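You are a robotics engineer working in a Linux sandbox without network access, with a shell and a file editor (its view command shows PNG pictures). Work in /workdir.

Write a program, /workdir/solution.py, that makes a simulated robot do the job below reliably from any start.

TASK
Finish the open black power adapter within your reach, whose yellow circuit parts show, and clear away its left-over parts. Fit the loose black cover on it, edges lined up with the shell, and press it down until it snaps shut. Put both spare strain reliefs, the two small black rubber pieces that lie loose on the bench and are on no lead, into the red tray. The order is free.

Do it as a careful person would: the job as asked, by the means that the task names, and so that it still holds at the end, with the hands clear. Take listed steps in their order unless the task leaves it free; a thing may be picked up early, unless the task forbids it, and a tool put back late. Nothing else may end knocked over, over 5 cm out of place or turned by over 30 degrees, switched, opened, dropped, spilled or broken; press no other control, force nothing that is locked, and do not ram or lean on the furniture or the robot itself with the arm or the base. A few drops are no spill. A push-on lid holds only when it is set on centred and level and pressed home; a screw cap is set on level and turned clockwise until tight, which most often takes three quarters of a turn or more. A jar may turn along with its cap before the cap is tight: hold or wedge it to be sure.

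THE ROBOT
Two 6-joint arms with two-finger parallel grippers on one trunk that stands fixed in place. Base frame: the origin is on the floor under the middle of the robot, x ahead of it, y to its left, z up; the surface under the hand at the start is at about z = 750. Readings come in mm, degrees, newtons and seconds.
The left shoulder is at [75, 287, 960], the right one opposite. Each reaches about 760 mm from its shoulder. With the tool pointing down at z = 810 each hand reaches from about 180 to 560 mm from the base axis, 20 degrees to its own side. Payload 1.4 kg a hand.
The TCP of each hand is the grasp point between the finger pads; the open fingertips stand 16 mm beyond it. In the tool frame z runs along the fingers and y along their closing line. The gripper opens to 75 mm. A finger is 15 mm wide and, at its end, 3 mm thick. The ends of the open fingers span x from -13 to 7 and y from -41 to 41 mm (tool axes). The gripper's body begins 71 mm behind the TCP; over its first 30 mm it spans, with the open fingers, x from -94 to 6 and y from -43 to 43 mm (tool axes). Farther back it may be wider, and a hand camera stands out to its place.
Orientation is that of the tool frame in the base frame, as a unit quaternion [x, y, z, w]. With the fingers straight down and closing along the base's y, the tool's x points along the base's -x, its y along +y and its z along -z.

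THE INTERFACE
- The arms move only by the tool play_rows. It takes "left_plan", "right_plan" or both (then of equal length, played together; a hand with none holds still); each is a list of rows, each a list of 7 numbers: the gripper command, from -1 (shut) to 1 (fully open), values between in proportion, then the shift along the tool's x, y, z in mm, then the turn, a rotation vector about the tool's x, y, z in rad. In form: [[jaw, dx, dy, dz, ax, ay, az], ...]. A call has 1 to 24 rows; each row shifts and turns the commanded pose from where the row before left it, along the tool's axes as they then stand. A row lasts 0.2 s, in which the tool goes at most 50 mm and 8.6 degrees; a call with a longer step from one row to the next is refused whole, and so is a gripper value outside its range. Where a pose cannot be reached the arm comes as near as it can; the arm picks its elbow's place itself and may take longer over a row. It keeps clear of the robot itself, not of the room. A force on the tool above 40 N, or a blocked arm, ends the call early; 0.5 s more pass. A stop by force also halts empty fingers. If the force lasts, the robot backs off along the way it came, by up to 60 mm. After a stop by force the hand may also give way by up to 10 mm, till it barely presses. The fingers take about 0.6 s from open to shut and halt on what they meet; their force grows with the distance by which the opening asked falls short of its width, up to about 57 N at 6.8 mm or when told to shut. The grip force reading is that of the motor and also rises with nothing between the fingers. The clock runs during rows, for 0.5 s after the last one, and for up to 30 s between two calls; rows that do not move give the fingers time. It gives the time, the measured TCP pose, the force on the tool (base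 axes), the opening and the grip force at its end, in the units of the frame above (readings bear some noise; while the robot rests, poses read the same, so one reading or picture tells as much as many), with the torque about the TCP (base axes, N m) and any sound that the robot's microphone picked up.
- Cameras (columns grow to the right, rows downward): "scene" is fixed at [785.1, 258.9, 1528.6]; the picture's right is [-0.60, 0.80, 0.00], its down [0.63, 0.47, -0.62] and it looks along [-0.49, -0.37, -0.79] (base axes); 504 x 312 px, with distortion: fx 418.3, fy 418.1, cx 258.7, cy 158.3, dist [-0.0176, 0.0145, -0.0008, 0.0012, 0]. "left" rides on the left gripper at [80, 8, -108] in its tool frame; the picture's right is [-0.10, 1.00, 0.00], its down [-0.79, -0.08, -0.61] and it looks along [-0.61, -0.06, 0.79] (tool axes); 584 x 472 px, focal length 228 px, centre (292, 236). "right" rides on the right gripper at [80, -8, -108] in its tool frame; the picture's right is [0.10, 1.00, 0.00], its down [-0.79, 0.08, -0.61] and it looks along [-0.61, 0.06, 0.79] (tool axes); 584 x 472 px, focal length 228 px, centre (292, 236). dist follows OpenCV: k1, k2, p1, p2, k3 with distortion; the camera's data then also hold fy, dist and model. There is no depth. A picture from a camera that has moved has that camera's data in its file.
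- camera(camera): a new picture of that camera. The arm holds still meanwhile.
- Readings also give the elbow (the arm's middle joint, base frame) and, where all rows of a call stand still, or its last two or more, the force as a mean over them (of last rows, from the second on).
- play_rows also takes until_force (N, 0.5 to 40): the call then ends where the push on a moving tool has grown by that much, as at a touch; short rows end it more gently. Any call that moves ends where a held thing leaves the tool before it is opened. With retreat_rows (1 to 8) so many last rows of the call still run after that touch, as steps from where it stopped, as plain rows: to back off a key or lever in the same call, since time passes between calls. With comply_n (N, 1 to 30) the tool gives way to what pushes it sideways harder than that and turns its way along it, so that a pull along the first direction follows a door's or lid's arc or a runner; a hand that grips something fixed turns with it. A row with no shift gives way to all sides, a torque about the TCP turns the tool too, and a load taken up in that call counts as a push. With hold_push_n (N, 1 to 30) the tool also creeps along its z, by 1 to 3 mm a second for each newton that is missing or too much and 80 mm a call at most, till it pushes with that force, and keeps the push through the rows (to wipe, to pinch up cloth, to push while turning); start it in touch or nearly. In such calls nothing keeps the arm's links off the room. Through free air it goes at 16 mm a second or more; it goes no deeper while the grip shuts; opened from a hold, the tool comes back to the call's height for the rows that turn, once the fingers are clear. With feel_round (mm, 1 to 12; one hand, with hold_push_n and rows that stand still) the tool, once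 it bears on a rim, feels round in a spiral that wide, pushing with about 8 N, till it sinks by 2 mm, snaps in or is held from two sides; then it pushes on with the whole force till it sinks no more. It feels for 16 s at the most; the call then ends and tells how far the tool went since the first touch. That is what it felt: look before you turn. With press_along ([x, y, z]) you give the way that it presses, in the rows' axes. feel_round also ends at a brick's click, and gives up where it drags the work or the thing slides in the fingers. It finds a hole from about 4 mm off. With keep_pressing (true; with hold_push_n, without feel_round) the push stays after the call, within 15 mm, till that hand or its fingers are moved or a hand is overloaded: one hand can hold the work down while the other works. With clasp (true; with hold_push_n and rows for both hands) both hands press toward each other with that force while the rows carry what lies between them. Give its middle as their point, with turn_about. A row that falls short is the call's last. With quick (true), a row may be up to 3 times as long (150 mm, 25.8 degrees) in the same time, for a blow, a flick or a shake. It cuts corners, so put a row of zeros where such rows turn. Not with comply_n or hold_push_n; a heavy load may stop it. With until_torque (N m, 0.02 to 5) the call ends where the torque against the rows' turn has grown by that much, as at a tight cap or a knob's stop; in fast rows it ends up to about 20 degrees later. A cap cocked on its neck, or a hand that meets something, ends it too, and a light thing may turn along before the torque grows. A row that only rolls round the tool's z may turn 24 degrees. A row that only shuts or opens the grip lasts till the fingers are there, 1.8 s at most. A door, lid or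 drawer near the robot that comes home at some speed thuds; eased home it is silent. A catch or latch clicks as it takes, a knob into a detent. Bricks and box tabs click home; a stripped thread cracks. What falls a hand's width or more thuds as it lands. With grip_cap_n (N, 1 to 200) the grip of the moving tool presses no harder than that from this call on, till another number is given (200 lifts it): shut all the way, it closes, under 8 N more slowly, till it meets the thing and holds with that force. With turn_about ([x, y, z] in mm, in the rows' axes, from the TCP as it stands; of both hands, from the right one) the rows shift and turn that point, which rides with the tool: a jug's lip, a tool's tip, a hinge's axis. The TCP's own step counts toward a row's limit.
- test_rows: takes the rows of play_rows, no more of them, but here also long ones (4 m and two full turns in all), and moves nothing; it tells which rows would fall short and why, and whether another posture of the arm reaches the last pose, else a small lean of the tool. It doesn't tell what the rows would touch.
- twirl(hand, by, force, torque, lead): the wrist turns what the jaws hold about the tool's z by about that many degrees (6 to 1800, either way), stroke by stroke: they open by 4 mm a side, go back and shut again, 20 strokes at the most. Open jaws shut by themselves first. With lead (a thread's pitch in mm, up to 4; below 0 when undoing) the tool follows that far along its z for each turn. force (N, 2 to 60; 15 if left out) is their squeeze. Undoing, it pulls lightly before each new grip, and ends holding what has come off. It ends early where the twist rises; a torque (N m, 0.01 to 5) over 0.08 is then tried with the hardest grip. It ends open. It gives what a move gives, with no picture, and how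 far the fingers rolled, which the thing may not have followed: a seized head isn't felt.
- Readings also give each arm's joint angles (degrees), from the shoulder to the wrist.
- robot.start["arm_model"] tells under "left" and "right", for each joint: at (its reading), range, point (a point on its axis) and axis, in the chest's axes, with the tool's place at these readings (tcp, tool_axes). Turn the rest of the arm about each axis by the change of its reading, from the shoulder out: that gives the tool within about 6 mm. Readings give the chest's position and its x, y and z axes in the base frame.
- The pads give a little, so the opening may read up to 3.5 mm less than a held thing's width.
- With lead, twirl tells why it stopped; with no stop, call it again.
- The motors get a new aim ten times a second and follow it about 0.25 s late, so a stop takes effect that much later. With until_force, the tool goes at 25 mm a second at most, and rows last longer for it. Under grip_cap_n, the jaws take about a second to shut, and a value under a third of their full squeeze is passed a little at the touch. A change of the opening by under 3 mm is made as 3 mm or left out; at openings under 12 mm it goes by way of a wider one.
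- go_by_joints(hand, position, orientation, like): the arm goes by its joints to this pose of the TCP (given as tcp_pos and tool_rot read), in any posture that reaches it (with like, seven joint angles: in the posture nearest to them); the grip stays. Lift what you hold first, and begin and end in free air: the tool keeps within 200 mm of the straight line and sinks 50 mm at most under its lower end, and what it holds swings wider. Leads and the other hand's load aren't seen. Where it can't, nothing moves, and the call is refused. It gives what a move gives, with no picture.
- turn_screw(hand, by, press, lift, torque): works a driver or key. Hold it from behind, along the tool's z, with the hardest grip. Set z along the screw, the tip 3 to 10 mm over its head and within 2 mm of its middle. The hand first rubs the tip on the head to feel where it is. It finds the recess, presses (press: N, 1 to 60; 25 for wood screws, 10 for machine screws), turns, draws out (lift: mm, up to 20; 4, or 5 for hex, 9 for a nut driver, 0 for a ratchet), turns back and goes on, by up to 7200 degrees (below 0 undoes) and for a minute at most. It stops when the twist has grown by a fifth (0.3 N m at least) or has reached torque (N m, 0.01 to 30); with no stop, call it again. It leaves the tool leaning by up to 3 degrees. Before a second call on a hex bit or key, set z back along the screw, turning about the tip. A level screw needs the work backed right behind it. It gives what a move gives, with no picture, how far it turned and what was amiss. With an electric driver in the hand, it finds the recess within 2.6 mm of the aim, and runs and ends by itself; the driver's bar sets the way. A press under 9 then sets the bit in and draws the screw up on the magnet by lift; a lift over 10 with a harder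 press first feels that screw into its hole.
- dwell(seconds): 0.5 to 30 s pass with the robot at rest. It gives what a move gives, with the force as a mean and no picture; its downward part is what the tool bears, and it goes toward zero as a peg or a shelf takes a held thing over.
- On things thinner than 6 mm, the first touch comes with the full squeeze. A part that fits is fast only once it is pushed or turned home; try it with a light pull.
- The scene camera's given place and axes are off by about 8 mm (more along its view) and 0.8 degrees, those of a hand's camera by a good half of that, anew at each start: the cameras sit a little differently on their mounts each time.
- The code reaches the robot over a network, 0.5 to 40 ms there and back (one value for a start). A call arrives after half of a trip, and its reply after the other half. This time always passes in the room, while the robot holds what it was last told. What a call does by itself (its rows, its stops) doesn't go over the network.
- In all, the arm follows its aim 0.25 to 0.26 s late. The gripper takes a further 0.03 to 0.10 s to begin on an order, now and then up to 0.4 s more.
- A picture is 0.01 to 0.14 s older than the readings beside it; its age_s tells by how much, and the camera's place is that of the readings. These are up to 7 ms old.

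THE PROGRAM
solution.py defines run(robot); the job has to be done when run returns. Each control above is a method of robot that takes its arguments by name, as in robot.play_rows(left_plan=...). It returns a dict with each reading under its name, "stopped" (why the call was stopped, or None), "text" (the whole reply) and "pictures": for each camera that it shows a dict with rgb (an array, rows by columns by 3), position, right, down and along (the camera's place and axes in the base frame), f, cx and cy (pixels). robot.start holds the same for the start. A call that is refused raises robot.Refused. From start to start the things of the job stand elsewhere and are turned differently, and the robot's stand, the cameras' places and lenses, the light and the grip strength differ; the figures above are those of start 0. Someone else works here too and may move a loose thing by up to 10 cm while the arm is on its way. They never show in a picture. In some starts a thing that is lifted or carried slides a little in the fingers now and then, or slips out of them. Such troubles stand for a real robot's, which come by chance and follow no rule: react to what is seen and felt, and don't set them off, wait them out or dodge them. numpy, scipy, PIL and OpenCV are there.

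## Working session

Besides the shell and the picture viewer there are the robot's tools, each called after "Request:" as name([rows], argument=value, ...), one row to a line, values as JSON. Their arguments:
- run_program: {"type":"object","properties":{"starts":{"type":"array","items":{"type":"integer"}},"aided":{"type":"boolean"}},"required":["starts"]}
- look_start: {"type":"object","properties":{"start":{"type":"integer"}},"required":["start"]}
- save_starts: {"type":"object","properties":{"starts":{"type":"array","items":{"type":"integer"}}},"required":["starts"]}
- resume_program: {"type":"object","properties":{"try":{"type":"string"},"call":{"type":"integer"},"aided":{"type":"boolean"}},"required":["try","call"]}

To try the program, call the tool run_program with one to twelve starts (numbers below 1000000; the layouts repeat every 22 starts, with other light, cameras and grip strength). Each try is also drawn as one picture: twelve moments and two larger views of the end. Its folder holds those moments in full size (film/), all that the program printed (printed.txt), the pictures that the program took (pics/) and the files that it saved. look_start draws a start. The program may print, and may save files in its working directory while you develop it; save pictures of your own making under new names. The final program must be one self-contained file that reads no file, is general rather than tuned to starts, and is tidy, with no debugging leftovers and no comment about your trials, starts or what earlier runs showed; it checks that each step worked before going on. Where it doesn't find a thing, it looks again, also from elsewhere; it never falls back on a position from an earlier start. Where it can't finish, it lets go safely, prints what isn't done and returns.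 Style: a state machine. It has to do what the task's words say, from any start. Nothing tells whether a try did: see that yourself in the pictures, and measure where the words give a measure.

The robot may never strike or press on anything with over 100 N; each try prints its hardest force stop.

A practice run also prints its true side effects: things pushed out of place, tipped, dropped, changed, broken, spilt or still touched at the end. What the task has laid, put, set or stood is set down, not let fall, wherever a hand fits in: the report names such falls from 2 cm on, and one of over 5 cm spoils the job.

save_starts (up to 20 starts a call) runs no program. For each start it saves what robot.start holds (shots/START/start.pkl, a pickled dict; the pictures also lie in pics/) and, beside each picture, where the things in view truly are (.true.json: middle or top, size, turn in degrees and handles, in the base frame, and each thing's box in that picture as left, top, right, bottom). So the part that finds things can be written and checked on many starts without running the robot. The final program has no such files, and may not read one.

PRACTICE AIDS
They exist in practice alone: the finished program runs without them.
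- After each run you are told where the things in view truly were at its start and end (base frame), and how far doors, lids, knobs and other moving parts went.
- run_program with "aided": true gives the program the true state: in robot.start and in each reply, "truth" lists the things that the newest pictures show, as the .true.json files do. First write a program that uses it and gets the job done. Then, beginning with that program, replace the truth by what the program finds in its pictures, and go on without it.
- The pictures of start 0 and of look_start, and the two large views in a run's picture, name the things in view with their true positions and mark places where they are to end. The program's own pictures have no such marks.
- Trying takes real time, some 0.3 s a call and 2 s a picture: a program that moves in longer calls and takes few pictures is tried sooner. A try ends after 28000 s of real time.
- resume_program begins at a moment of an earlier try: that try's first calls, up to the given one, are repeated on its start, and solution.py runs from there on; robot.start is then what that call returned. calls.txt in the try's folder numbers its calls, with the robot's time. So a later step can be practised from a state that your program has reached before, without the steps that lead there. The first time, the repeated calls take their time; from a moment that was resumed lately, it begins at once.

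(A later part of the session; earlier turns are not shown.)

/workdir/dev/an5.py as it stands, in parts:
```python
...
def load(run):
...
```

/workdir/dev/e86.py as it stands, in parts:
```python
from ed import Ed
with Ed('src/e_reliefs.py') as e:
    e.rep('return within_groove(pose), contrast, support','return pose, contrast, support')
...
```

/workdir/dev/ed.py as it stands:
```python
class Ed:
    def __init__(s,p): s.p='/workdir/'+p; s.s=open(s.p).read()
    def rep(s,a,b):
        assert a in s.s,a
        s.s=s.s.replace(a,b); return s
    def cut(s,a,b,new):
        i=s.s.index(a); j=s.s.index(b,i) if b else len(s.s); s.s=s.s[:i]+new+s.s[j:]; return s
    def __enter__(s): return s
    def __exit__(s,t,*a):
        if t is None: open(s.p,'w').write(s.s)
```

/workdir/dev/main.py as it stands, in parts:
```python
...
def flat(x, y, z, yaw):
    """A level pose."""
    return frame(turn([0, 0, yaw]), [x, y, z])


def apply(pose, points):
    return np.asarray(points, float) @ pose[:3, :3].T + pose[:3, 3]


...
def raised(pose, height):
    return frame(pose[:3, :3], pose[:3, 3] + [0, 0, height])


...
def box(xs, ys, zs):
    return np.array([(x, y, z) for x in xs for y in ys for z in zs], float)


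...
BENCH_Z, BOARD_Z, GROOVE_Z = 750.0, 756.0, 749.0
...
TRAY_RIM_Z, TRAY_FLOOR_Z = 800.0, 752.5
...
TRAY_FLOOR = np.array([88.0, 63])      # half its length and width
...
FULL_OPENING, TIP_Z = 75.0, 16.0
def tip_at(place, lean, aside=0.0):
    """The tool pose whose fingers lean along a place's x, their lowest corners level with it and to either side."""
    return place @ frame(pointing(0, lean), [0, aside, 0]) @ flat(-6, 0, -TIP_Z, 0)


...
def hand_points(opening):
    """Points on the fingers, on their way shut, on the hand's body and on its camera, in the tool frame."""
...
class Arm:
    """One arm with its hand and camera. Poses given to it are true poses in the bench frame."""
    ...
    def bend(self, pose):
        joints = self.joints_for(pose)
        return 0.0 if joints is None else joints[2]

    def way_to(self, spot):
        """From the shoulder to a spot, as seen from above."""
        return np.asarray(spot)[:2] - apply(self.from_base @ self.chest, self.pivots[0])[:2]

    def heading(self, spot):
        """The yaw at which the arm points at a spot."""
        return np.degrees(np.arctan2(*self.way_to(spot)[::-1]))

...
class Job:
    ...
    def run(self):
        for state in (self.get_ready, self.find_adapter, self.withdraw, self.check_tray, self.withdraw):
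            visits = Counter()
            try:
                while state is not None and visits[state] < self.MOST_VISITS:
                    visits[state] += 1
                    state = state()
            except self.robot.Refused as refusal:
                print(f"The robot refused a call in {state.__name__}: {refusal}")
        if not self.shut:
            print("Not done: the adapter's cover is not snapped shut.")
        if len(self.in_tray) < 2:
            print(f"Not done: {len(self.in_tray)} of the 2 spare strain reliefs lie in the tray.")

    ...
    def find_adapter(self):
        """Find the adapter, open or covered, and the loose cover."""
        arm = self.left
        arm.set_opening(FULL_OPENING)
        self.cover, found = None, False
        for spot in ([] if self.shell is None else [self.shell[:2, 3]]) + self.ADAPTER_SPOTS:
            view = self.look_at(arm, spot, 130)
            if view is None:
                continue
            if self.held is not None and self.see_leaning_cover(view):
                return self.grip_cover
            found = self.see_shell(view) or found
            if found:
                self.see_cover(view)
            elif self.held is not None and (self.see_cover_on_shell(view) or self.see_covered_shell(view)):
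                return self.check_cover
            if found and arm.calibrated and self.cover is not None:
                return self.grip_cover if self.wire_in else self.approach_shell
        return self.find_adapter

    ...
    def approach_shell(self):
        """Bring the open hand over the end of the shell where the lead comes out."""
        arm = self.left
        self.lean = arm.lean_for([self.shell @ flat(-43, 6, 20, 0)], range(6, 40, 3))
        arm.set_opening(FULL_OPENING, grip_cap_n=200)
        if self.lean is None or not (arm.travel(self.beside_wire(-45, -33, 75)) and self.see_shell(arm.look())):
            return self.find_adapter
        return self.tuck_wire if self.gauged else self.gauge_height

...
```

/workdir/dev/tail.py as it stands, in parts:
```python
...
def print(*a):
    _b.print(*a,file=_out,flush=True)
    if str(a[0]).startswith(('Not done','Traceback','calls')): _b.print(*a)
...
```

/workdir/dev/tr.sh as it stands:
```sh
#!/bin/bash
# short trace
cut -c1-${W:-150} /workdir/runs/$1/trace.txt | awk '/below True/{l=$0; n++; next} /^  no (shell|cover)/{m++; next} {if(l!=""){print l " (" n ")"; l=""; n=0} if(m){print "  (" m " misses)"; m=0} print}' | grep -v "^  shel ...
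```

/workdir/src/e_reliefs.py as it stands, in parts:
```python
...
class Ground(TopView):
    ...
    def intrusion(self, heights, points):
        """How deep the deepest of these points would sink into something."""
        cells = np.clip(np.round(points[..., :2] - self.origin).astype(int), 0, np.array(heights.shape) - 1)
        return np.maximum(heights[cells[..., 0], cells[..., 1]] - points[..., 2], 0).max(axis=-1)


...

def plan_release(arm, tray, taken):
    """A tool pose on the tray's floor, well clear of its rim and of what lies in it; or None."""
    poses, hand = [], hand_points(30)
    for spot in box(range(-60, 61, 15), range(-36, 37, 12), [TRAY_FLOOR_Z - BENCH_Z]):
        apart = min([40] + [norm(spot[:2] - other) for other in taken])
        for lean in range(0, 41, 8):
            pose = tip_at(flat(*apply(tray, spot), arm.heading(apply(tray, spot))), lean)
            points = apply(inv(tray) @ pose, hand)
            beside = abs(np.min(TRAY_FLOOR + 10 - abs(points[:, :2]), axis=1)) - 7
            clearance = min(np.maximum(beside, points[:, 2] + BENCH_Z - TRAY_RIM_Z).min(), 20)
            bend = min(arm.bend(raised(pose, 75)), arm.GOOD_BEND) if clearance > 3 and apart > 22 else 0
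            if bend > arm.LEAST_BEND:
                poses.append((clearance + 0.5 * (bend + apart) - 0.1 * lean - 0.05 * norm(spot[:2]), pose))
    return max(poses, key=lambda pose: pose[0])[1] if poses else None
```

Request:
run_program(starts=[277,278,279,280,281,282,283,284,285], aided=true)

```text
start 277: the program ran to its end; ended at 388 s after 421 calls; force stops 0; side effects: none; picture: runs/098_start277/film.png
truly, at the start (base frame, mm): closed power adapter middle [559.0, 14.0, 772.0], turned -133.0 degrees; spare strain relief middle [408.0, -8.0, 754.0], turned -3.0 degrees; red reject tray middle [659.0, -160.0, 775.0], turned -135.0 degrees; spare strain relief middle [451.0, -39.0, 760.0], turned 113.0 degrees; white rag middle [291.0, -131.0, 762.0], its own corners [[376.0, -111.0, 760.0], [322.0, -137.0, 753.0], [262.0, -226.0, 758.0], [209.0, -41.0, 742.0]], 49% lying open; white rag middle [436.0, -364.0, 764.0], its own corners [[517.0, -328.0, 755.0], [457.0, -353.0, 751.0], [336.0, -423.0, 753.0], [435.0, -242.0, 751.0]], 40% lying open; output lead middle [490.0, 99.0, 756.0]; strain relief middle [506.0, 41.0, 773.0], turned -133.0 degrees; coiled lead middle [542.0, 180.0, 755.0], turned 47.0 degrees; plug lead middle [566.0, 226.0, 752.0]
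truly, at the end (base frame, mm): closed power adapter middle [563.0, 12.0, 772.0], turned -133.0 degrees; spare strain relief middle [623.0, -171.0, 758.0], turned -78.0 degrees; red reject tray middle [664.0, -158.0, 775.0], turned -135.0 degrees; spare strain relief middle [646.0, -171.0, 758.0], turned 102.0 degrees; white rag middle [291.0, -131.0, 762.0], its own corners [[376.0, -111.0, 760.0], [322.0, -137.0, 753.0], [262.0, -226.0, 758.0], [209.0, -41.0, 742.0]], 49% lying open; white rag middle [436.0, -364.0, 764.0], its own corners [[517.0, -328.0, 755.0], [457.0, -353.0, 751.0], [336.0, -423.0, 753.0], [435.0, -242.0, 751.0]], 40% lying open; strain relief middle [509.0, 40.0, 773.0], turned -133.0 degrees; adapter cover middle [563.0, 12.0, 784.0], turned -133.0 degrees
truly, parts that move: desk fan vanes turns from 0 (shut) to 180 (open) degrees: -0 at the start, -0 to -0 on the way, -0 at the end
calls 422 pictures 43

start 278: the program ran to its end; ended at 407 s after 330 calls; force stops 0; side effects: none; picture: runs/098_start278/film.png
truly, at the start (base frame, mm): closed power adapter middle [489.0, -57.0, 772.0], turned -133.0 degrees; spare strain relief middle [292.0, -112.0, 754.0], turned -8.0 degrees; red reject tray middle [656.0, -150.0, 775.0], turned -133.0 degrees; spare strain relief middle [440.0, -171.0, 760.0], turned -17.0 degrees; white rag middle [220.0, -202.0, 762.0], its own corners [[306.0, -182.0, 760.0], [252.0, -208.0, 753.0], [191.0, -297.0, 758.0], [138.0, -111.0, 742.0]], 49% lying open; output lead middle [420.0, 28.0, 756.0]; strain relief middle [435.0, -29.0, 773.0], turned -133.0 degrees; white rag middle [366.0, -435.0, 764.0], its own corners [[446.0, -399.0, 755.0], [387.0, -423.0, 751.0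], [265.0, -493.0, 753.0], [365.0, -313.0, 751.0]], 40% lying open; coiled lead middle [471.0, 109.0, 755.0], turned 47.0 degrees; plug lead middle [496.0, 155.0, 752.0]; adapter cover middle [559.0, 7.0, 765.0], turned -135.0 degrees; barrel plug middle [547.0, 189.0, 755.0], turned -135.0 degrees
truly, at the end (base frame, mm): closed power adapter middle [489.0, -58.0, 772.0], turned -133.0 degrees; spare strain relief middle [292.0, -112.0, 754.0], turned -8.0 degrees; red reject tray middle [695.0, -89.0, 775.0], turned -133.0 degrees; spare strain relief middle [630.0, -105.0, 758.0], turned -81.0 degrees; white rag middle [220.0, -202.0, 762.0], its own corners [[306.0, -182.0, 760.0], [252.0, -208.0, 753.0], [191.0, -297.0, 758.0], [138.0, -111.0, 742.0]], 49% lying open; white rag middle [366.0, -435.0, 764.0], its own corners [[446.0, -399.0, 755.0], [387.0, -423.0, 751.0], [265.0, -493.0, 753.0], [365.0, -313.0, 751.0]], 40% lying open; adapter cover middle [489.0, -58.0, 784.0], turned -133.0 degrees; strain relief middle [436.0, -29.0, 773.0], turned -133.0 degrees; output lead middle [420.0, 28.0, 756.0]
truly, parts that move: desk fan speed dial turns from 0 (shut) to 120 (open) degrees: 0 at the start, 0 to 0 on the way, 0 at the end; desk fan vanes turns from 0 (shut) to 180 (open) degrees: -0 at the start, -0 to -0 on the way, -0 at the end
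Not done: 0 of the 2 spare strain reliefs lie in the tray.
calls 331 pictures 69

start 279: the program ran to its end; ended at 341 s after 336 calls; force stops 0; side effects: none; picture: runs/098_start279/film.png
truly, at the start (base frame, mm): closed power adapter middle [524.0, 49.0, 772.0], turned -133.0 degrees; spare strain relief middle [444.0, -61.0, 753.0], turned -63.0 degrees; red reject tray middle [573.0, -136.0, 775.0], turned 46.0 degrees; spare strain relief middle [487.0, -55.0, 760.0], turned 50.0 degrees; white rag middle [256.0, -96.0, 762.0], its own corners [[341.0, -76.0, 760.0], [287.0, -102.0, 753.0], [226.0, -191.0, 758.0], [174.0, -5.0, 742.0]], 49% lying open; output lead middle [455.0, 134.0, 756.0]; strain relief middle [471.0, 77.0, 773.0], turned -133.0 degrees; white rag middle [401.0, -329.0, 764.0], its own corners [[482.0, -293.0, 755.0], [422.0, -317.0, 751.0], [301.0, -387.0, 753.0], [400.0, -207.0, 751.0]], 40% lying open; coiled lead middle [506.0, 215.0, 755.0], turned 47.0 degrees; plug lead middle [531.0, 261.0, 752.0]; adapter cover middle [594.0, 113.0, 765.0], turned -135.0 degrees; barrel plug middle [582.0, 295.0, 755.0], turned -135.0 degrees
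truly, at the end (base frame, mm): closed power adapter middle [525.0, 48.0, 772.0], turned -133.0 degrees; spare strain relief middle [569.0, -127.0, 758.0], turned -6.0 degrees; red reject tray middle [574.0, -136.0, 775.0], turned 46.0 degrees; spare strain relief middle [551.0, -160.0, 758.0], turned -72.0 degrees; white rag middle [401.0, -329.0, 764.0], its own corners [[482.0, -293.0, 755.0], [422.0, -317.0, 751.0], [301.0, -387.0, 753.0], [400.0, -207.0, 751.0]], 40% lying open; white rag middle [256.0, -96.0, 762.0], its own corners [[341.0, -76.0, 760.0], [287.0, -102.0, 753.0], [226.0, -191.0, 758.0], [174.0, -5.0, 742.0]], 49% lying open; adapter cover middle [525.0, 48.0, 784.0], turned -133.0 degrees; strain relief middle [471.0, 76.0, 773.0], turned -133.0 degrees; plug lead middle [531.0, 261.0, 752.0]; coiled lead middle [506.0, 215.0, 755.0], turned 47.0 degrees
truly, parts that move: desk fan vanes turns from 0 (shut) to 180 (open) degrees: -0 at the start, -0 to -0 on the way, -0 at the end
calls 337 pictures 40

start 280: the program ran to its end; ended at 326 s after 327 calls; force stops 0; side effects: none; picture: runs/098_start280/film.png
truly, at the start (base frame, mm): closed power adapter middle [453.0, 49.0, 772.0], turned -133.0 degrees; spare strain relief middle [342.0, 80.0, 754.0], turned 174.0 degrees; red reject tray middle [537.0, -113.0, 775.0], turned -135.0 degrees; spare strain relief middle [441.0, -71.0, 760.0], turned 138.0 degrees; strain relief middle [400.0, 77.0, 773.0], turned -133.0 degrees; output lead middle [384.0, 134.0, 756.0]; white rag middle [185.0, -96.0, 762.0], its own corners [[270.0, -76.0, 760.0], [216.0, -102.0, 753.0], [155.0, -191.0, 758.0], [103.0, -5.0, 742.0]], 49% lying open; coiled lead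 middle [436.0, 215.0, 755.0], turned 47.0 degrees; white rag middle [330.0, -329.0, 764.0], its own corners [[411.0, -293.0, 755.0], [351.0, -317.0, 751.0], [230.0, -387.0, 753.0], [329.0, -207.0, 751.0]], 40% lying open; plug lead middle [460.0, 261.0, 752.0]; adapter cover middle [523.0, 113.0, 765.0], turned -135.0 degrees; barrel plug middle [512.0, 295.0, 755.0], turned -135.0 degrees; aluminium profile middle [672.0, -205.0, 770.0], turned -133.0 degrees
truly, at the end (base frame, mm): closed power adapter middle [453.0, 50.0, 772.0], turned -133.0 degrees; spare strain relief middle [518.0, -135.0, 758.0], turned 110.0 degrees; red reject tray middle [537.0, -112.0, 775.0], turned -135.0 degrees; spare strain relief middle [481.0, -139.0, 758.0], turned 22.0 degrees; white rag middle [330.0, -329.0, 764.0], its own corners [[411.0, -293.0, 755.0], [351.0, -317.0, 751.0], [230.0, -387.0, 753.0], [329.0, -207.0, 751.0]], 40% lying open; white rag middle [185.0, -96.0, 762.0], its own corners [[270.0, -76.0, 760.0], [216.0, -102.0, 753.0], [155.0, -191.0, 758.0], [103.0, -5.0, 742.0]], 49% lying open; plug lead middle [460.0, 261.0, 752.0]; adapter cover middle [453.0, 49.0, 785.0], turned -133.0 degrees; coiled lead middle [436.0, 215.0, 755.0], turned 47.0 degrees; barrel plug middle [512.0, 295.0, 755.0], turned -135.0 degrees; strain relief middle [400.0, 77.0, 773.0], turned -131.0 degrees; aluminium profile middle [672.0, -205.0, 770.0], turned -133.0 degrees; output lead middle [384.0, 134.0, 756.0]
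truly, parts that move: desk fan vanes turns from 0 (shut) to 180 (open) degrees: -0 at the start, -0 to -0 on the way, -0 at the end; desk fan speed dial turns from 0 (shut) to 120 (open) degrees: 0 at the start, 0 to 0 on the way, 0 at the end
calls 328 pictures 41

start 281: the program ran to its end; ended at 363 s after 367 calls; force stops 0; side effects: none; picture: runs/098_start281/film.png
truly, at the start (base frame, mm): closed power adapter middle [524.0, 49.0, 772.0], turned -133.0 degrees; spare strain relief middle [365.0, 45.0, 754.0], turned -124.0 degrees; red reject tray middle [580.0, -129.0, 775.0], turned 46.0 degrees; spare strain relief middle [449.0, 8.0, 760.0], turned -20.0 degrees; white rag middle [256.0, -96.0, 762.0], its own corners [[341.0, -76.0, 760.0], [287.0, -102.0, 753.0], [226.0, -191.0, 758.0], [174.0, -5.0, 742.0]], 49% lying open; output lead middle [455.0, 134.0, 756.0]; strain relief middle [471.0, 77.0, 773.0], turned -133.0 degrees; coiled lead middle [506.0, 215.0, 755.0], turned 47.0 degrees; white rag middle [401.0, -329.0, 764.0], its own corners [[482.0, -293.0, 755.0], [422.0, -317.0, 751.0], [301.0, -387.0, 753.0], [400.0, -207.0, 751.0]], 40% lying open; plug lead middle [531.0, 261.0, 752.0]; adapter cover middle [594.0, 113.0, 765.0], turned -135.0 degrees; barrel plug middle [583.0, 295.0, 755.0], turned -135.0 degrees
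truly, at the end (base frame, mm): closed power adapter middle [525.0, 47.0, 772.0], turned -133.0 degrees; spare strain relief middle [541.0, -153.0, 758.0], turned -69.0 degrees; red reject tray middle [580.0, -129.0, 775.0], turned 46.0 degrees; spare strain relief middle [567.0, -145.0, 758.0], turned -71.0 degrees; white rag middle [401.0, -329.0, 764.0], its own corners [[482.0, -293.0, 755.0], [422.0, -317.0, 751.0], [301.0, -387.0, 753.0], [400.0, -207.0, 751.0]], 40% lying open; white rag middle [256.0, -96.0, 762.0], its own corners [[341.0, -76.0, 760.0], [287.0, -102.0, 753.0], [226.0, -191.0, 758.0], [174.0, -5.0, 742.0]], 49% lying open; adapter cover middle [525.0, 47.0, 785.0], turned -133.0 degrees; strain relief middle [472.0, 75.0, 773.0], turned -135.0 degrees; plug lead middle [531.0, 261.0, 752.0]; coiled lead middle [506.0, 215.0, 755.0], turned 47.0 degrees
truly, parts that move: desk fan vanes turns from 0 (shut) to 180 (open) degrees: -0 at the start, -0 to -0 on the way, -0 at the end
calls 368 pictures 40

start 282: the program ran to its end; ended at 505 s after 545 calls; force stops 0; side effects: none; picture: runs/098_start282/film.png
truly, at the start (base frame, mm): closed power adapter middle [489.0, 14.0, 772.0], turned -133.0 degrees; spare strain relief middle [289.0, 18.0, 754.0], turned -85.0 degrees; red reject tray middle [590.0, -153.0, 775.0], turned 49.0 degrees; spare strain relief middle [419.0, -39.0, 760.0], turned -54.0 degrees; output lead middle [420.0, 99.0, 756.0]; strain relief middle [435.0, 41.0, 773.0], turned -133.0 degrees; white rag middle [220.0, -131.0, 762.0], its own corners [[306.0, -111.0, 760.0], [252.0, -137.0, 753.0], [191.0, -226.0, 758.0], [138.0, -41.0, 742.0]], 49% lying open; coiled lead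 middle [471.0, 180.0, 755.0], turned 47.0 degrees; plug lead middle [496.0, 226.0, 752.0]; adapter cover middle [559.0, 78.0, 765.0], turned -135.0 degrees; barrel plug middle [547.0, 260.0, 755.0], turned -135.0 degrees; white rag middle [366.0, -364.0, 764.0], its own corners [[446.0, -328.0, 755.0], [387.0, -353.0, 751.0], [265.0, -423.0, 753.0], [365.0, -242.0, 751.0]], 40% lying open
truly, at the end (base frame, mm): closed power adapter middle [486.0, 16.0, 772.0], turned -135.0 degrees; spare strain relief middle [547.0, -170.0, 758.0], turned -77.0 degrees; red reject tray middle [591.0, -153.0, 775.0], turned 49.0 degrees; spare strain relief middle [573.0, -175.0, 758.0], turned -77.0 degrees; white rag middle [366.0, -364.0, 764.0], its own corners [[446.0, -328.0, 755.0], [387.0, -353.0, 751.0], [265.0, -423.0, 753.0], [365.0, -242.0, 751.0]], 40% lying open; white rag middle [220.0, -131.0, 762.0], its own corners [[306.0, -111.0, 760.0], [252.0, -137.0, 753.0], [191.0, -226.0, 758.0], [138.0, -41.0, 742.0]], 49% lying open; adapter cover middle [486.0, 16.0, 784.0], turned -135.0 degrees; strain relief middle [433.0, 45.0, 773.0], turned -131.0 degrees; plug lead middle [496.0, 226.0, 752.0]; coiled lead middle [471.0, 180.0, 755.0], turned 47.0 degrees; barrel plug middle [547.0, 260.0, 755.0], turned -135.0 degrees
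truly, parts that move: desk fan vanes turns from 0 (shut) to 180 (open) degrees: -0 at the start, -0 to -0 on the way, -0 at the end; desk fan speed dial turns from 0 (shut) to 120 (open) degrees: 0 at the start, 0 to 0 on the way, 0 at the end
calls 546 pictures 56

start 283: the program ran to its end; ended at 403 s after 392 calls; force stops 0; side effects: none; picture: runs/098_start283/film.png
truly, at the start (base frame, mm): closed power adapter middle [489.0, 84.0, 772.0], turned -133.0 degrees; spare strain relief middle [398.0, 120.0, 754.0], turned -19.0 degrees; red reject tray middle [564.0, -72.0, 775.0], turned 44.0 degrees; spare strain relief middle [404.0, -96.0, 760.0], turned 32.0 degrees; output lead middle [420.0, 169.0, 756.0]; strain relief middle [435.0, 112.0, 773.0], turned -133.0 degrees; white rag middle [220.0, -60.0, 762.0], its own corners [[306.0, -40.0, 760.0], [252.0, -66.0, 753.0], [191.0, -156.0, 758.0], [138.0, 30.0, 742.0]], 49% lying open; coiled lead middle [471.0, 250.0, 755.0], turned 47.0 degrees; plug lead middle [496.0, 296.0, 752.0]; white rag middle [366.0, -293.0, 764.0], its own corners [[446.0, -257.0, 755.0], [386.0, -282.0, 751.0], [265.0, -352.0, 753.0], [365.0, -171.0, 751.0]], 40% lying open; adapter cover middle [559.0, 148.0, 765.0], turned -135.0 degrees; barrel plug middle [547.0, 330.0, 755.0], turned -135.0 degrees
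truly, at the end (base frame, mm): closed power adapter middle [489.0, 84.0, 772.0], turned -133.0 degrees; spare strain relief middle [512.0, -95.0, 758.0], turned -60.0 degrees; red reject tray middle [565.0, -71.0, 775.0], turned 44.0 degrees; spare strain relief middle [545.0, -93.0, 758.0], turned -65.0 degrees; white rag middle [366.0, -293.0, 764.0], its own corners [[446.0, -257.0, 755.0], [386.0, -282.0, 751.0], [265.0, -352.0, 753.0], [365.0, -171.0, 751.0]], 40% lying open; white rag middle [220.0, -60.0, 762.0], its own corners [[306.0, -40.0, 760.0], [252.0, -66.0, 753.0], [191.0, -156.0, 758.0], [138.0, 30.0, 742.0]], 49% lying open; plug lead middle [496.0, 296.0, 752.0]; coiled lead middle [471.0, 250.0, 755.0], turned 47.0 degrees; blue parts bin middle [502.0, -502.0, 1285.0], turned -135.0 degrees; barrel plug middle [547.0, 330.0, 755.0], turned -135.0 degrees; output lead middle [420.0, 170.0, 756.0]; adapter cover middle [489.0, 84.0, 784.0], turned -133.0 degrees
truly, parts that move: desk fan vanes turns from 0 (shut) to 180 (open) degrees: -0 at the start, -0 to -0 on the way, -0 at the end
calls 393 pictures 46

start 284: the program ran to its end; ended at 423 s after 412 calls; force stops 0; side effects: none; picture: runs/098_start284/film.png
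truly, at the start (base frame, mm): closed power adapter middle [453.0, 49.0, 772.0], turned -133.0 degrees; spare strain relief middle [376.0, 170.0, 754.0], turned -77.0 degrees; red reject tray middle [544.0, -126.0, 775.0], turned -134.0 degrees; spare strain relief middle [396.0, 12.0, 760.0], turned -29.0 degrees; white rag middle [185.0, -96.0, 762.0], its own corners [[270.0, -76.0, 760.0], [216.0, -102.0, 753.0], [156.0, -191.0, 758.0], [103.0, -5.0, 742.0]], 49% lying open; strain relief middle [400.0, 77.0, 773.0], turned -133.0 degrees; output lead middle [384.0, 134.0, 756.0]; white rag middle [330.0, -329.0, 764.0], its own corners [[411.0, -293.0, 755.0], [351.0, -317.0, 751.0], [230.0, -387.0, 753.0], [329.0, -207.0, 751.0]], 40% lying open; coiled lead middle [436.0, 215.0, 755.0], turned 47.0 degrees; plug lead middle [460.0, 261.0, 752.0]; adapter cover middle [523.0, 113.0, 765.0], turned -135.0 degrees; barrel plug middle [512.0, 295.0, 755.0], turned -135.0 degrees; aluminium profile middle [672.0, -205.0, 770.0], turned -133.0 degrees
truly, at the end (base frame, mm): closed power adapter middle [453.0, 49.0, 772.0], turned -133.0 degrees; spare strain relief middle [486.0, -155.0, 758.0], turned 112.0 degrees; red reject tray middle [544.0, -127.0, 775.0], turned -134.0 degrees; spare strain relief middle [522.0, -152.0, 758.0], turned -71.0 degrees; white rag middle [330.0, -329.0, 764.0], its own corners [[411.0, -293.0, 755.0], [351.0, -317.0, 751.0], [230.0, -387.0, 753.0], [329.0, -207.0, 751.0]], 40% lying open; white rag middle [185.0, -96.0, 762.0], its own corners [[270.0, -76.0, 760.0], [216.0, -102.0, 753.0], [156.0, -191.0, 758.0], [103.0, -5.0, 742.0]], 49% lying open; desk fan middle [413.0, 684.0, 879.0], turned 130.0 degrees; plug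 lead middle [461.0, 263.0, 752.0]; coiled lead middle [437.0, 217.0, 755.0], turned 48.0 degrees; adapter cover middle [453.0, 49.0, 784.0], turned -133.0 degrees; barrel plug middle [513.0, 296.0, 755.0], turned -134.0 degrees; strain relief middle [400.0, 77.0, 774.0], turned -138.0 degrees; output lead middle [386.0, 136.0, 756.0]; aluminium profile middle [672.0, -205.0, 770.0], turned -133.0 degrees
truly, parts that move: desk fan vanes turns from 0 (shut) to 180 (open) degrees: -0 at the start, -0 to -0 on the way, -0 at the end
calls 413 pictures 49

start 285: the program ran to its end; ended at 380 s after 402 calls; force stops 0; side effects: none; picture: runs/098_start285/film.png
truly, at the start (base frame, mm): closed power adapter middle [524.0, 49.0, 772.0], turned -133.0 degrees; spare strain relief middle [335.0, -8.0, 754.0], turned -90.0 degrees; red reject tray middle [527.0, -218.0, 775.0], turned 134.0 degrees; spare strain relief middle [410.0, -117.0, 760.0], turned 123.0 degrees; white rag middle [256.0, -96.0, 762.0], its own corners [[341.0, -76.0, 760.0], [287.0, -102.0, 753.0], [226.0, -191.0, 758.0], [174.0, -5.0, 742.0]], 49% lying open; white rag middle [401.0, -329.0, 764.0], its own corners [[482.0, -293.0, 755.0], [422.0, -317.0, 751.0], [301.0, -387.0, 753.0], [400.0, -207.0, 751.0]], 40% lying open; desk fan middle [484.0, 684.0, 879.0], turned 130.0 degrees; desk fan vanes middle [523.0, 717.0, 932.0], turned to -0.0 degrees (shut 0.0, open 180.0); plug lead middle [531.0, 261.0, 752.0]; coiled lead middle [506.0, 215.0, 755.0], turned 47.0 degrees; strain relief middle [471.0, 77.0, 773.0], turned -133.0 degrees; barrel plug middle [583.0, 295.0, 755.0], turned -135.0 degrees; desk fan cord middle [295.0, 771.0, 727.0];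 output lead middle [455.0, 134.0, 756.0]
truly, at the end (base frame, mm): closed power adapter middle [523.0, 45.0, 772.0], turned -134.0 degrees; spare strain relief middle [498.0, -206.0, 758.0], turned -78.0 degrees; red reject tray middle [527.0, -219.0, 775.0], turned 134.0 degrees; spare strain relief middle [535.0, -218.0, 758.0], turned 100.0 degrees; white rag middle [401.0, -329.0, 764.0], its own corners [[482.0, -293.0, 755.0], [422.0, -317.0, 751.0], [301.0, -387.0, 753.0], [400.0, -207.0, 751.0]], 40% lying open; white rag middle [256.0, -96.0, 762.0], its own corners [[341.0, -76.0, 760.0], [287.0, -102.0, 753.0], [226.0, -191.0, 758.0], [174.0, -5.0, 742.0]], 49% lying open; adapter cover middle [523.0, 45.0, 784.0], turned -134.0 degrees; plug lead middle [531.0, 261.0, 752.0]; coiled lead middle [506.0, 215.0, 755.0], turned 47.0 degrees; strain relief middle [471.0, 74.0, 773.0], turned -136.0 degrees
truly, parts that move: desk fan vanes turns from 0 (shut) to 180 (open) degrees: -0 at the start, -0 to -0 on the way, -0 at the end
calls 403 pictures 41
```

```bash
cd /workdir; cp -r src src_098; for r in runs/098_*; do echo $r $(grep "^==" $r/trace.txt | awk '{print $2}' | sed 's/_cover//; s/_relief/R/; s/find_adapter/FA/; s/approach_shell/ap/; s/gauge_height/ga/; s/tuck_wire/tw/; s/check_tray/ct/' | tr '\n' ' '); done
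```

```text
runs/098_start277 FA ap ga tw tw grip line_up seat check square press check ct findR gripR placeR ct findR gripR placeR ct
runs/098_start278 FA ap ga tw tw grip line_up seat check square press check ct findR gripR placeR placeR placeR placeR placeR placeR placeR placeR placeR placeR placeR placeR placeR placeR placeR placeR placeR placeR placeR placeR placeR placeR placeR placeR placeR placeR placeR placeR placeR placeR placeR placeR placeR placeR placeR placeR placeR placeR placeR placeR
runs/098_start279 FA ap ga tw tw grip line_up seat check square press check ct findR gripR placeR ct findR gripR placeR ct
runs/098_start280 FA ap ga tw tw grip line_up seat check square press check ct findR gripR placeR ct findR gripR placeR ct
runs/098_start281 FA ap ga tw tw grip line_up seat check square slide check square press check ct findR gripR placeR ct findR gripR placeR ct
runs/098_start282 FA ap ga tw tw grip line_up seat line_up lay_aside FA ap tw grip line_up seat check square slide check square press check ct findR gripR placeR ct findR gripR placeR ct
runs/098_start283 FA ap ga tw tw grip line_up seat check square press check ct findR gripR placeR ct findR gripR hand_over findR gripR placeR ct
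runs/098_start284 FA ap ga tw tw grip line_up seat check square press check ct findR gripR placeR ct findR gripR hand_over findR gripR placeR ct
runs/098_start285 FA ap ga tw tw grip line_up seat check square slide check square press check ct findR gripR placeR ct findR gripR placeR ct
```

```bash
cd /workdir; W=170 dev/tr.sh 098_start278 200 | awk '/check_tray/{f=1} f' | head -50; grep -n "tray" runs/098_start278/trace.txt | tail -5
```

```text
== check_tray #159
  tray (167.1 -37.4 750.0 y-88.5) has []
== find_relief #164
  relief True (30.5 -212.5 760.0 y-62.2) right
== grip_relief #172
  plan lean 0 open 26 skew -180
  refit (30.6 -211.7 760.0 y-61.4) c53 s0.91
  refit (30.0 -210.6 760.0 y-61.2) c51 s0.90
  feel True tip z 756.9
  refit (30.2 -210.9 760.0 y-61.2) c51 s0.89
  #205 bottom True clear 0.8 in hand [ 3.8 -0.7]
  grip 9.0
== place_relief #207
  tray (153.7 36.1 750.0 y-86.8) has []
== place_relief #210
  tray (153.6 37.3 750.0 y-87.5) has []
== place_relief #212
  tray (153.7 37.2 750.0 y-87.5) has []
== place_relief #214
  tray (153.7 37.4 750.0 y-87.5) has []
== place_relief #216
  tray (153.7 37.5 750.0 y-87.5) has []
== place_relief #218
  tray (153.7 37.3 750.0 y-87.4) has []
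== place_relief #220
  tray (153.7 37.0 750.0 y-87.5) has []
== place_relief #222
  tray (153.7 36.5 750.0 y-87.5) has []
== place_relief #224
  tray (153.7 35.9 750.0 y-87.5) has []
== place_relief #226
  tray (153.7 35.9 750.0 y-87.5) has []
== place_relief #228
  tray (153.7 36.1 750.0 y-87.5) has []
== place_relief #230
  tray (153.7 36.2 750.0 y-87.4) has []
== place_relief #232
  tray (153.7 36.5 750.0 y-87.4) has []
== place_relief #234
  tray (153.7 36.2 750.0 y-87.5) has []
== place_relief #236
  tray (153.7 36.4 750.0 y-87.5) has []
== place_relief #238
  tray (153.7 36.9 750.0 y-87.5) has []
== place_relief #240
  tray (153.7 36.4 750.0 y-87.5) has []
== place_relief #242
  tray (153.7 36.6 750.0 y-87.4) has []
== place_relief #244
  tray (153.7 36.8 750.0 y-87.5) has []
121:  tray (153.7 36.6 750.0 y-87.4) has []
123:  tray (153.7 36.5 750.0 y-87.5) has []
125:  tray (153.7 37.6 750.0 y-87.5) has []
127:  tray (153.7 36.6 750.0 y-87.5) has []
129:Not done: 0 of the 2 spare strain reliefs lie in the tray.
```

View /workdir/runs/098_start278/film.png

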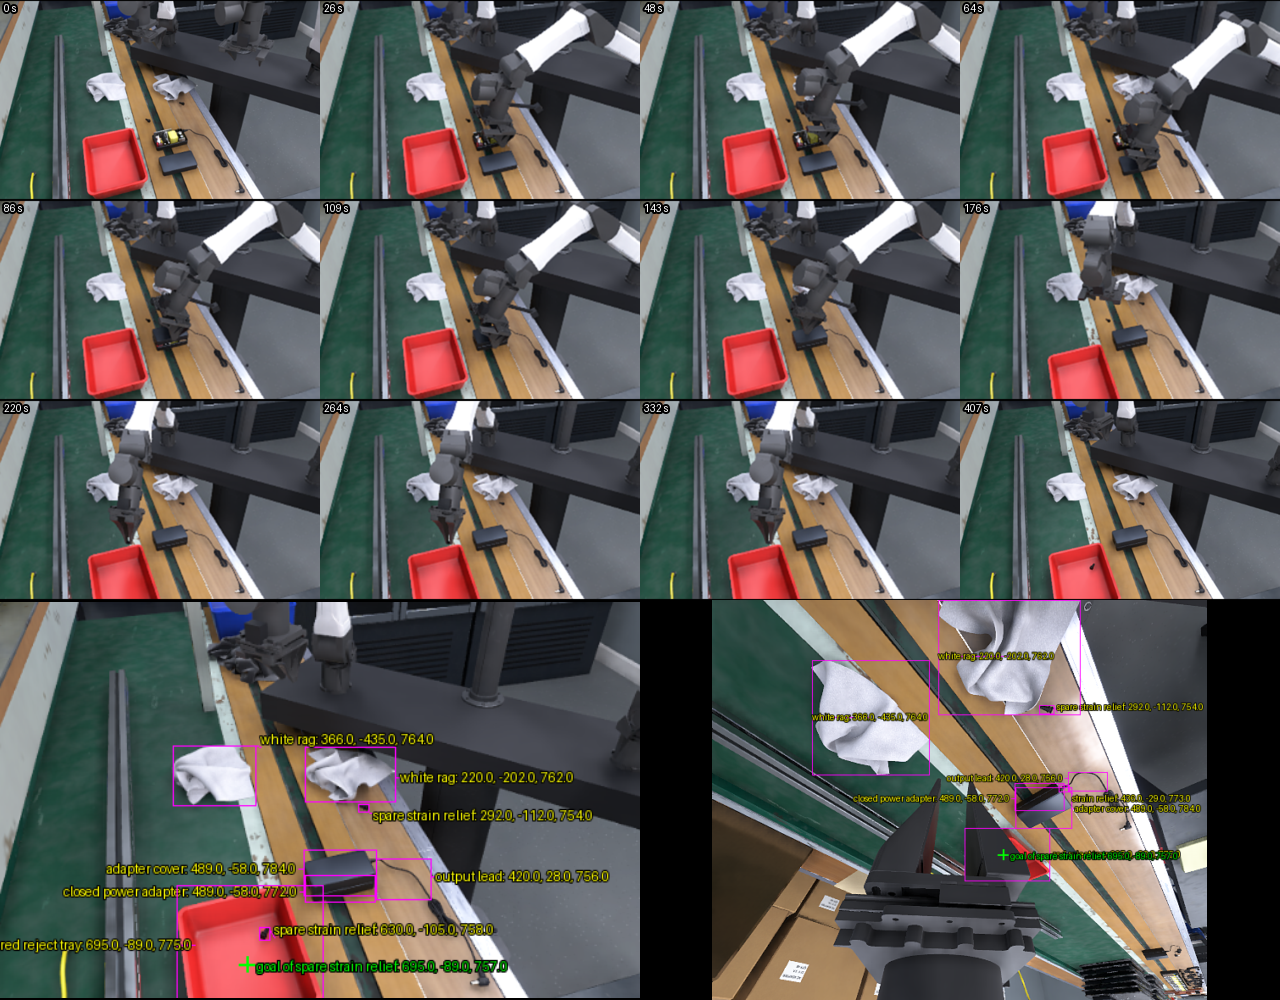

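```bash
cd /workdir/dev; cat > t102.py <<'E'
import pickle,sys,numpy as np
np.set_printoptions(precision=1,suppress=True,linewidth=200)
from main import *
log=pickle.load(open('/workdir/runs/098_start278/log.pkl','rb'))
class R: start=log[0][2]
st=pickle.load(open('/workdir/runs/098_start278/state210.pkl','rb'))
arm=Arm(R,'right'); vars(arm).update(st[2][1]); tray=st[1]['tray']
print(arm.limits.T, arm.error, arm.way_to(tray[:2,3]), norm(arm.way_to(tray[:2,3])))
sh=tray[:2,3]-arm.way_to(tray[:2,3]); d=arm.way_to(tray[:2,3]); d/=norm(d); h=arm.heading(tray[:2,3])
arm.LEAST_BEND=24
for lean in (0,10,20,30,40,50):
    for z in (753,828):
        print(lean,z,[(r,int(arm.bend(tip_at(flat(*(sh+d*r),z,h),lean)))) for r in range(480,760,20) if 0<arm.bend(tip_at(flat(*(sh+d*r),z,h),lean))<66])
for i in (326,327,328,329,320,315,310,305,300,295,290,288):
    print(i,log[i][2].get('right_joint angles'),log[i][2].get('right_tcp_pos'))
E
python3 t102.py
```

```text
[[-148.  -88.    2.  -88.    2. -118.]
 [ 173.  118.  175.   88.  178.  118.]] [-4.1  0.   1.3 -0.1 -0.5 -1.6] [301.2 607.7] 678.2754046893741
0 753 [(480, 22)]
0 828 []
10 753 [(480, 62), (500, 50), (520, 31)]
10 828 [(480, 54), (500, 38)]
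20 753 [(520, 65), (540, 54), (560, 38)]
20 828 [(520, 57), (540, 44)]
30 753 [(580, 57), (600, 43)]
30 828 [(560, 61), (580, 49), (600, 30)]
40 753 [(620, 58), (640, 45)]
40 828 [(600, 64), (620, 53), (640, 37)]
50 753 [(660, 57), (680, 44)]
50 828 [(640, 65), (660, 54), (680, 39)]
326 [18.1, 57.6, 0.0, 71.6, 10.2, 88.3, -1.4] [622.6, -111.2, 781.9]
327 [18.2, 57.5, 0.0, 71.7, 9.8, 88.2, -1.4] [623.8, -109.9, 783.6]
328 [18.2, 57.4, 0.0, 71.7, 9.6, 88.2, -1.4] [624.5, -109.7, 784.5]
329 [18.3, 51.2, 0.0, 65.6, 22.4, 88.3, -1.4] [623.8, -109.4, 857.6]
320 [18.2, 57.5, 0.0, 71.2, 10.8, 88.4, -1.3] [623.0, -111.3, 783.9]
315 [18.1, 57.7, 0.0, 70.6, 11.0, 88.3, -1.2] [624.8, -110.7, 785.3]
310 [18.1, 57.1, 0.0, 69.0, 16.4, 88.2, -1.3] [616.3, -113.8, 790.4]
305 [18.1, 55.6, 0.0, 68.9, 19.6, 88.4, -1.3] [609.1, -116.6, 799.5]
300 [18.0, 54.3, 0.0, 68.7, 21.4, 88.3, -1.3] [607.1, -118.6, 809.7]
295 [18.2, 52.5, 0.0, 66.9, 22.9, 88.3, -1.2] [613.9, -113.8, 835.4]
290 [18.2, 50.9, 0.0, 65.1, 24.7, 88.4, -1.3] [618.8, -112.4, 858.8]
288 None None
```

```bash
cd /workdir/dev; cat > e87.py <<'E'
from ed import Ed
with Ed('src/e_reliefs.py') as e:
    e.cut('def plan_release(',None,'''def plan_release(arm, ground, tray, taken):
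    """A tool pose on the tray's floor, clear of its rim, of what lies in it and of what stands beside it; or None.

    Only where the arm cannot reach down to the floor does the pose lie a little above it.
    """
    hand, heights = hand_points(30), ground.heights(tray=False)
    for height in TRAY_FLOOR_Z - BENCH_Z + np.array([0, 10, 28]):
        poses = []
        for spot in box(range(-66, 67, 11), range(-44, 45, 11), [height]):
            apart = min([40] + [norm(spot[:2] - other) for other in taken])
            for lean in range(0, 57, 4):
                pose = tip_at(flat(*apply(tray, spot), arm.heading(apply(tray, spot))), lean)
                points = apply(inv(tray) @ pose, hand)
                inward = np.min(TRAY_FLOOR + 10 - abs(points[:, :2]), axis=1)
                clearance = min(np.maximum(abs(inward) - 7, points[:, 2] + BENCH_Z - TRAY_RIM_Z).min(), 20)
                beside = apply(raised(tray, -5), points[inward < 0])
                if clearance > 3 and apart > 15 and not (len(beside) and ground.intrusion(heights, beside)):
                    poses.append((clearance + 0.5 * apart - 0.1 * lean - 0.05 * norm(spot[:2]), pose))
        best, choice = -np.inf, None
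        for merit, pose in sorted(poses, key=lambda pose: -pose[0]):
            bend = arm.bend(over_rim(pose)) if merit > best else 0
            merit -= 0.5 * max(arm.GOOD_BEND - bend, 0)
            if bend > arm.LEAST_BEND - 4 and merit > best:
                best, choice = merit, pose
        if choice is not None:
            return choice
    return None


def over_rim(pose):
    """A tool pose in the tray, raised till the fingertips are well over the rim."""
    return raised(pose, TRAY_RIM_Z + 22 - apply(pose, [6, 0, TIP_Z])[2])
''')
E
python3 e87.py; grep -n "def heights" -A10 ../src/e_reliefs.py
```

```text
105:    def heights(self, without=None):
106-        """How high the bench, or whatever lies there, reaches at each spot."""
107-        heights = np.float32(surface_height(self.x))
108-        heights = np.maximum(cv2.dilate(heights, disk(3)), cv2.dilate(heights, disk(7)) - 5)      # mind the steps
109-        dark = self.dark if without is None else self.dark & ~self.covered_by(without, 4)
110-        for mask, margin, top in ((dark, 2, heights + 5), (opened(dark, 5), 2, heights + 11), (self.cloth, 3, heights + 12),
111-                                  (self.cases, 3, BOARD_Z + 40), (opened(redness(self.rgb) > 0.5, 9), 10, TRAY_RIM_Z)):
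112-            heights = np.where(grown(mask & self.valid, margin), np.maximum(heights, top), heights)
113-        return heights
114-
115-    def intrusion(self, heights, points):
```

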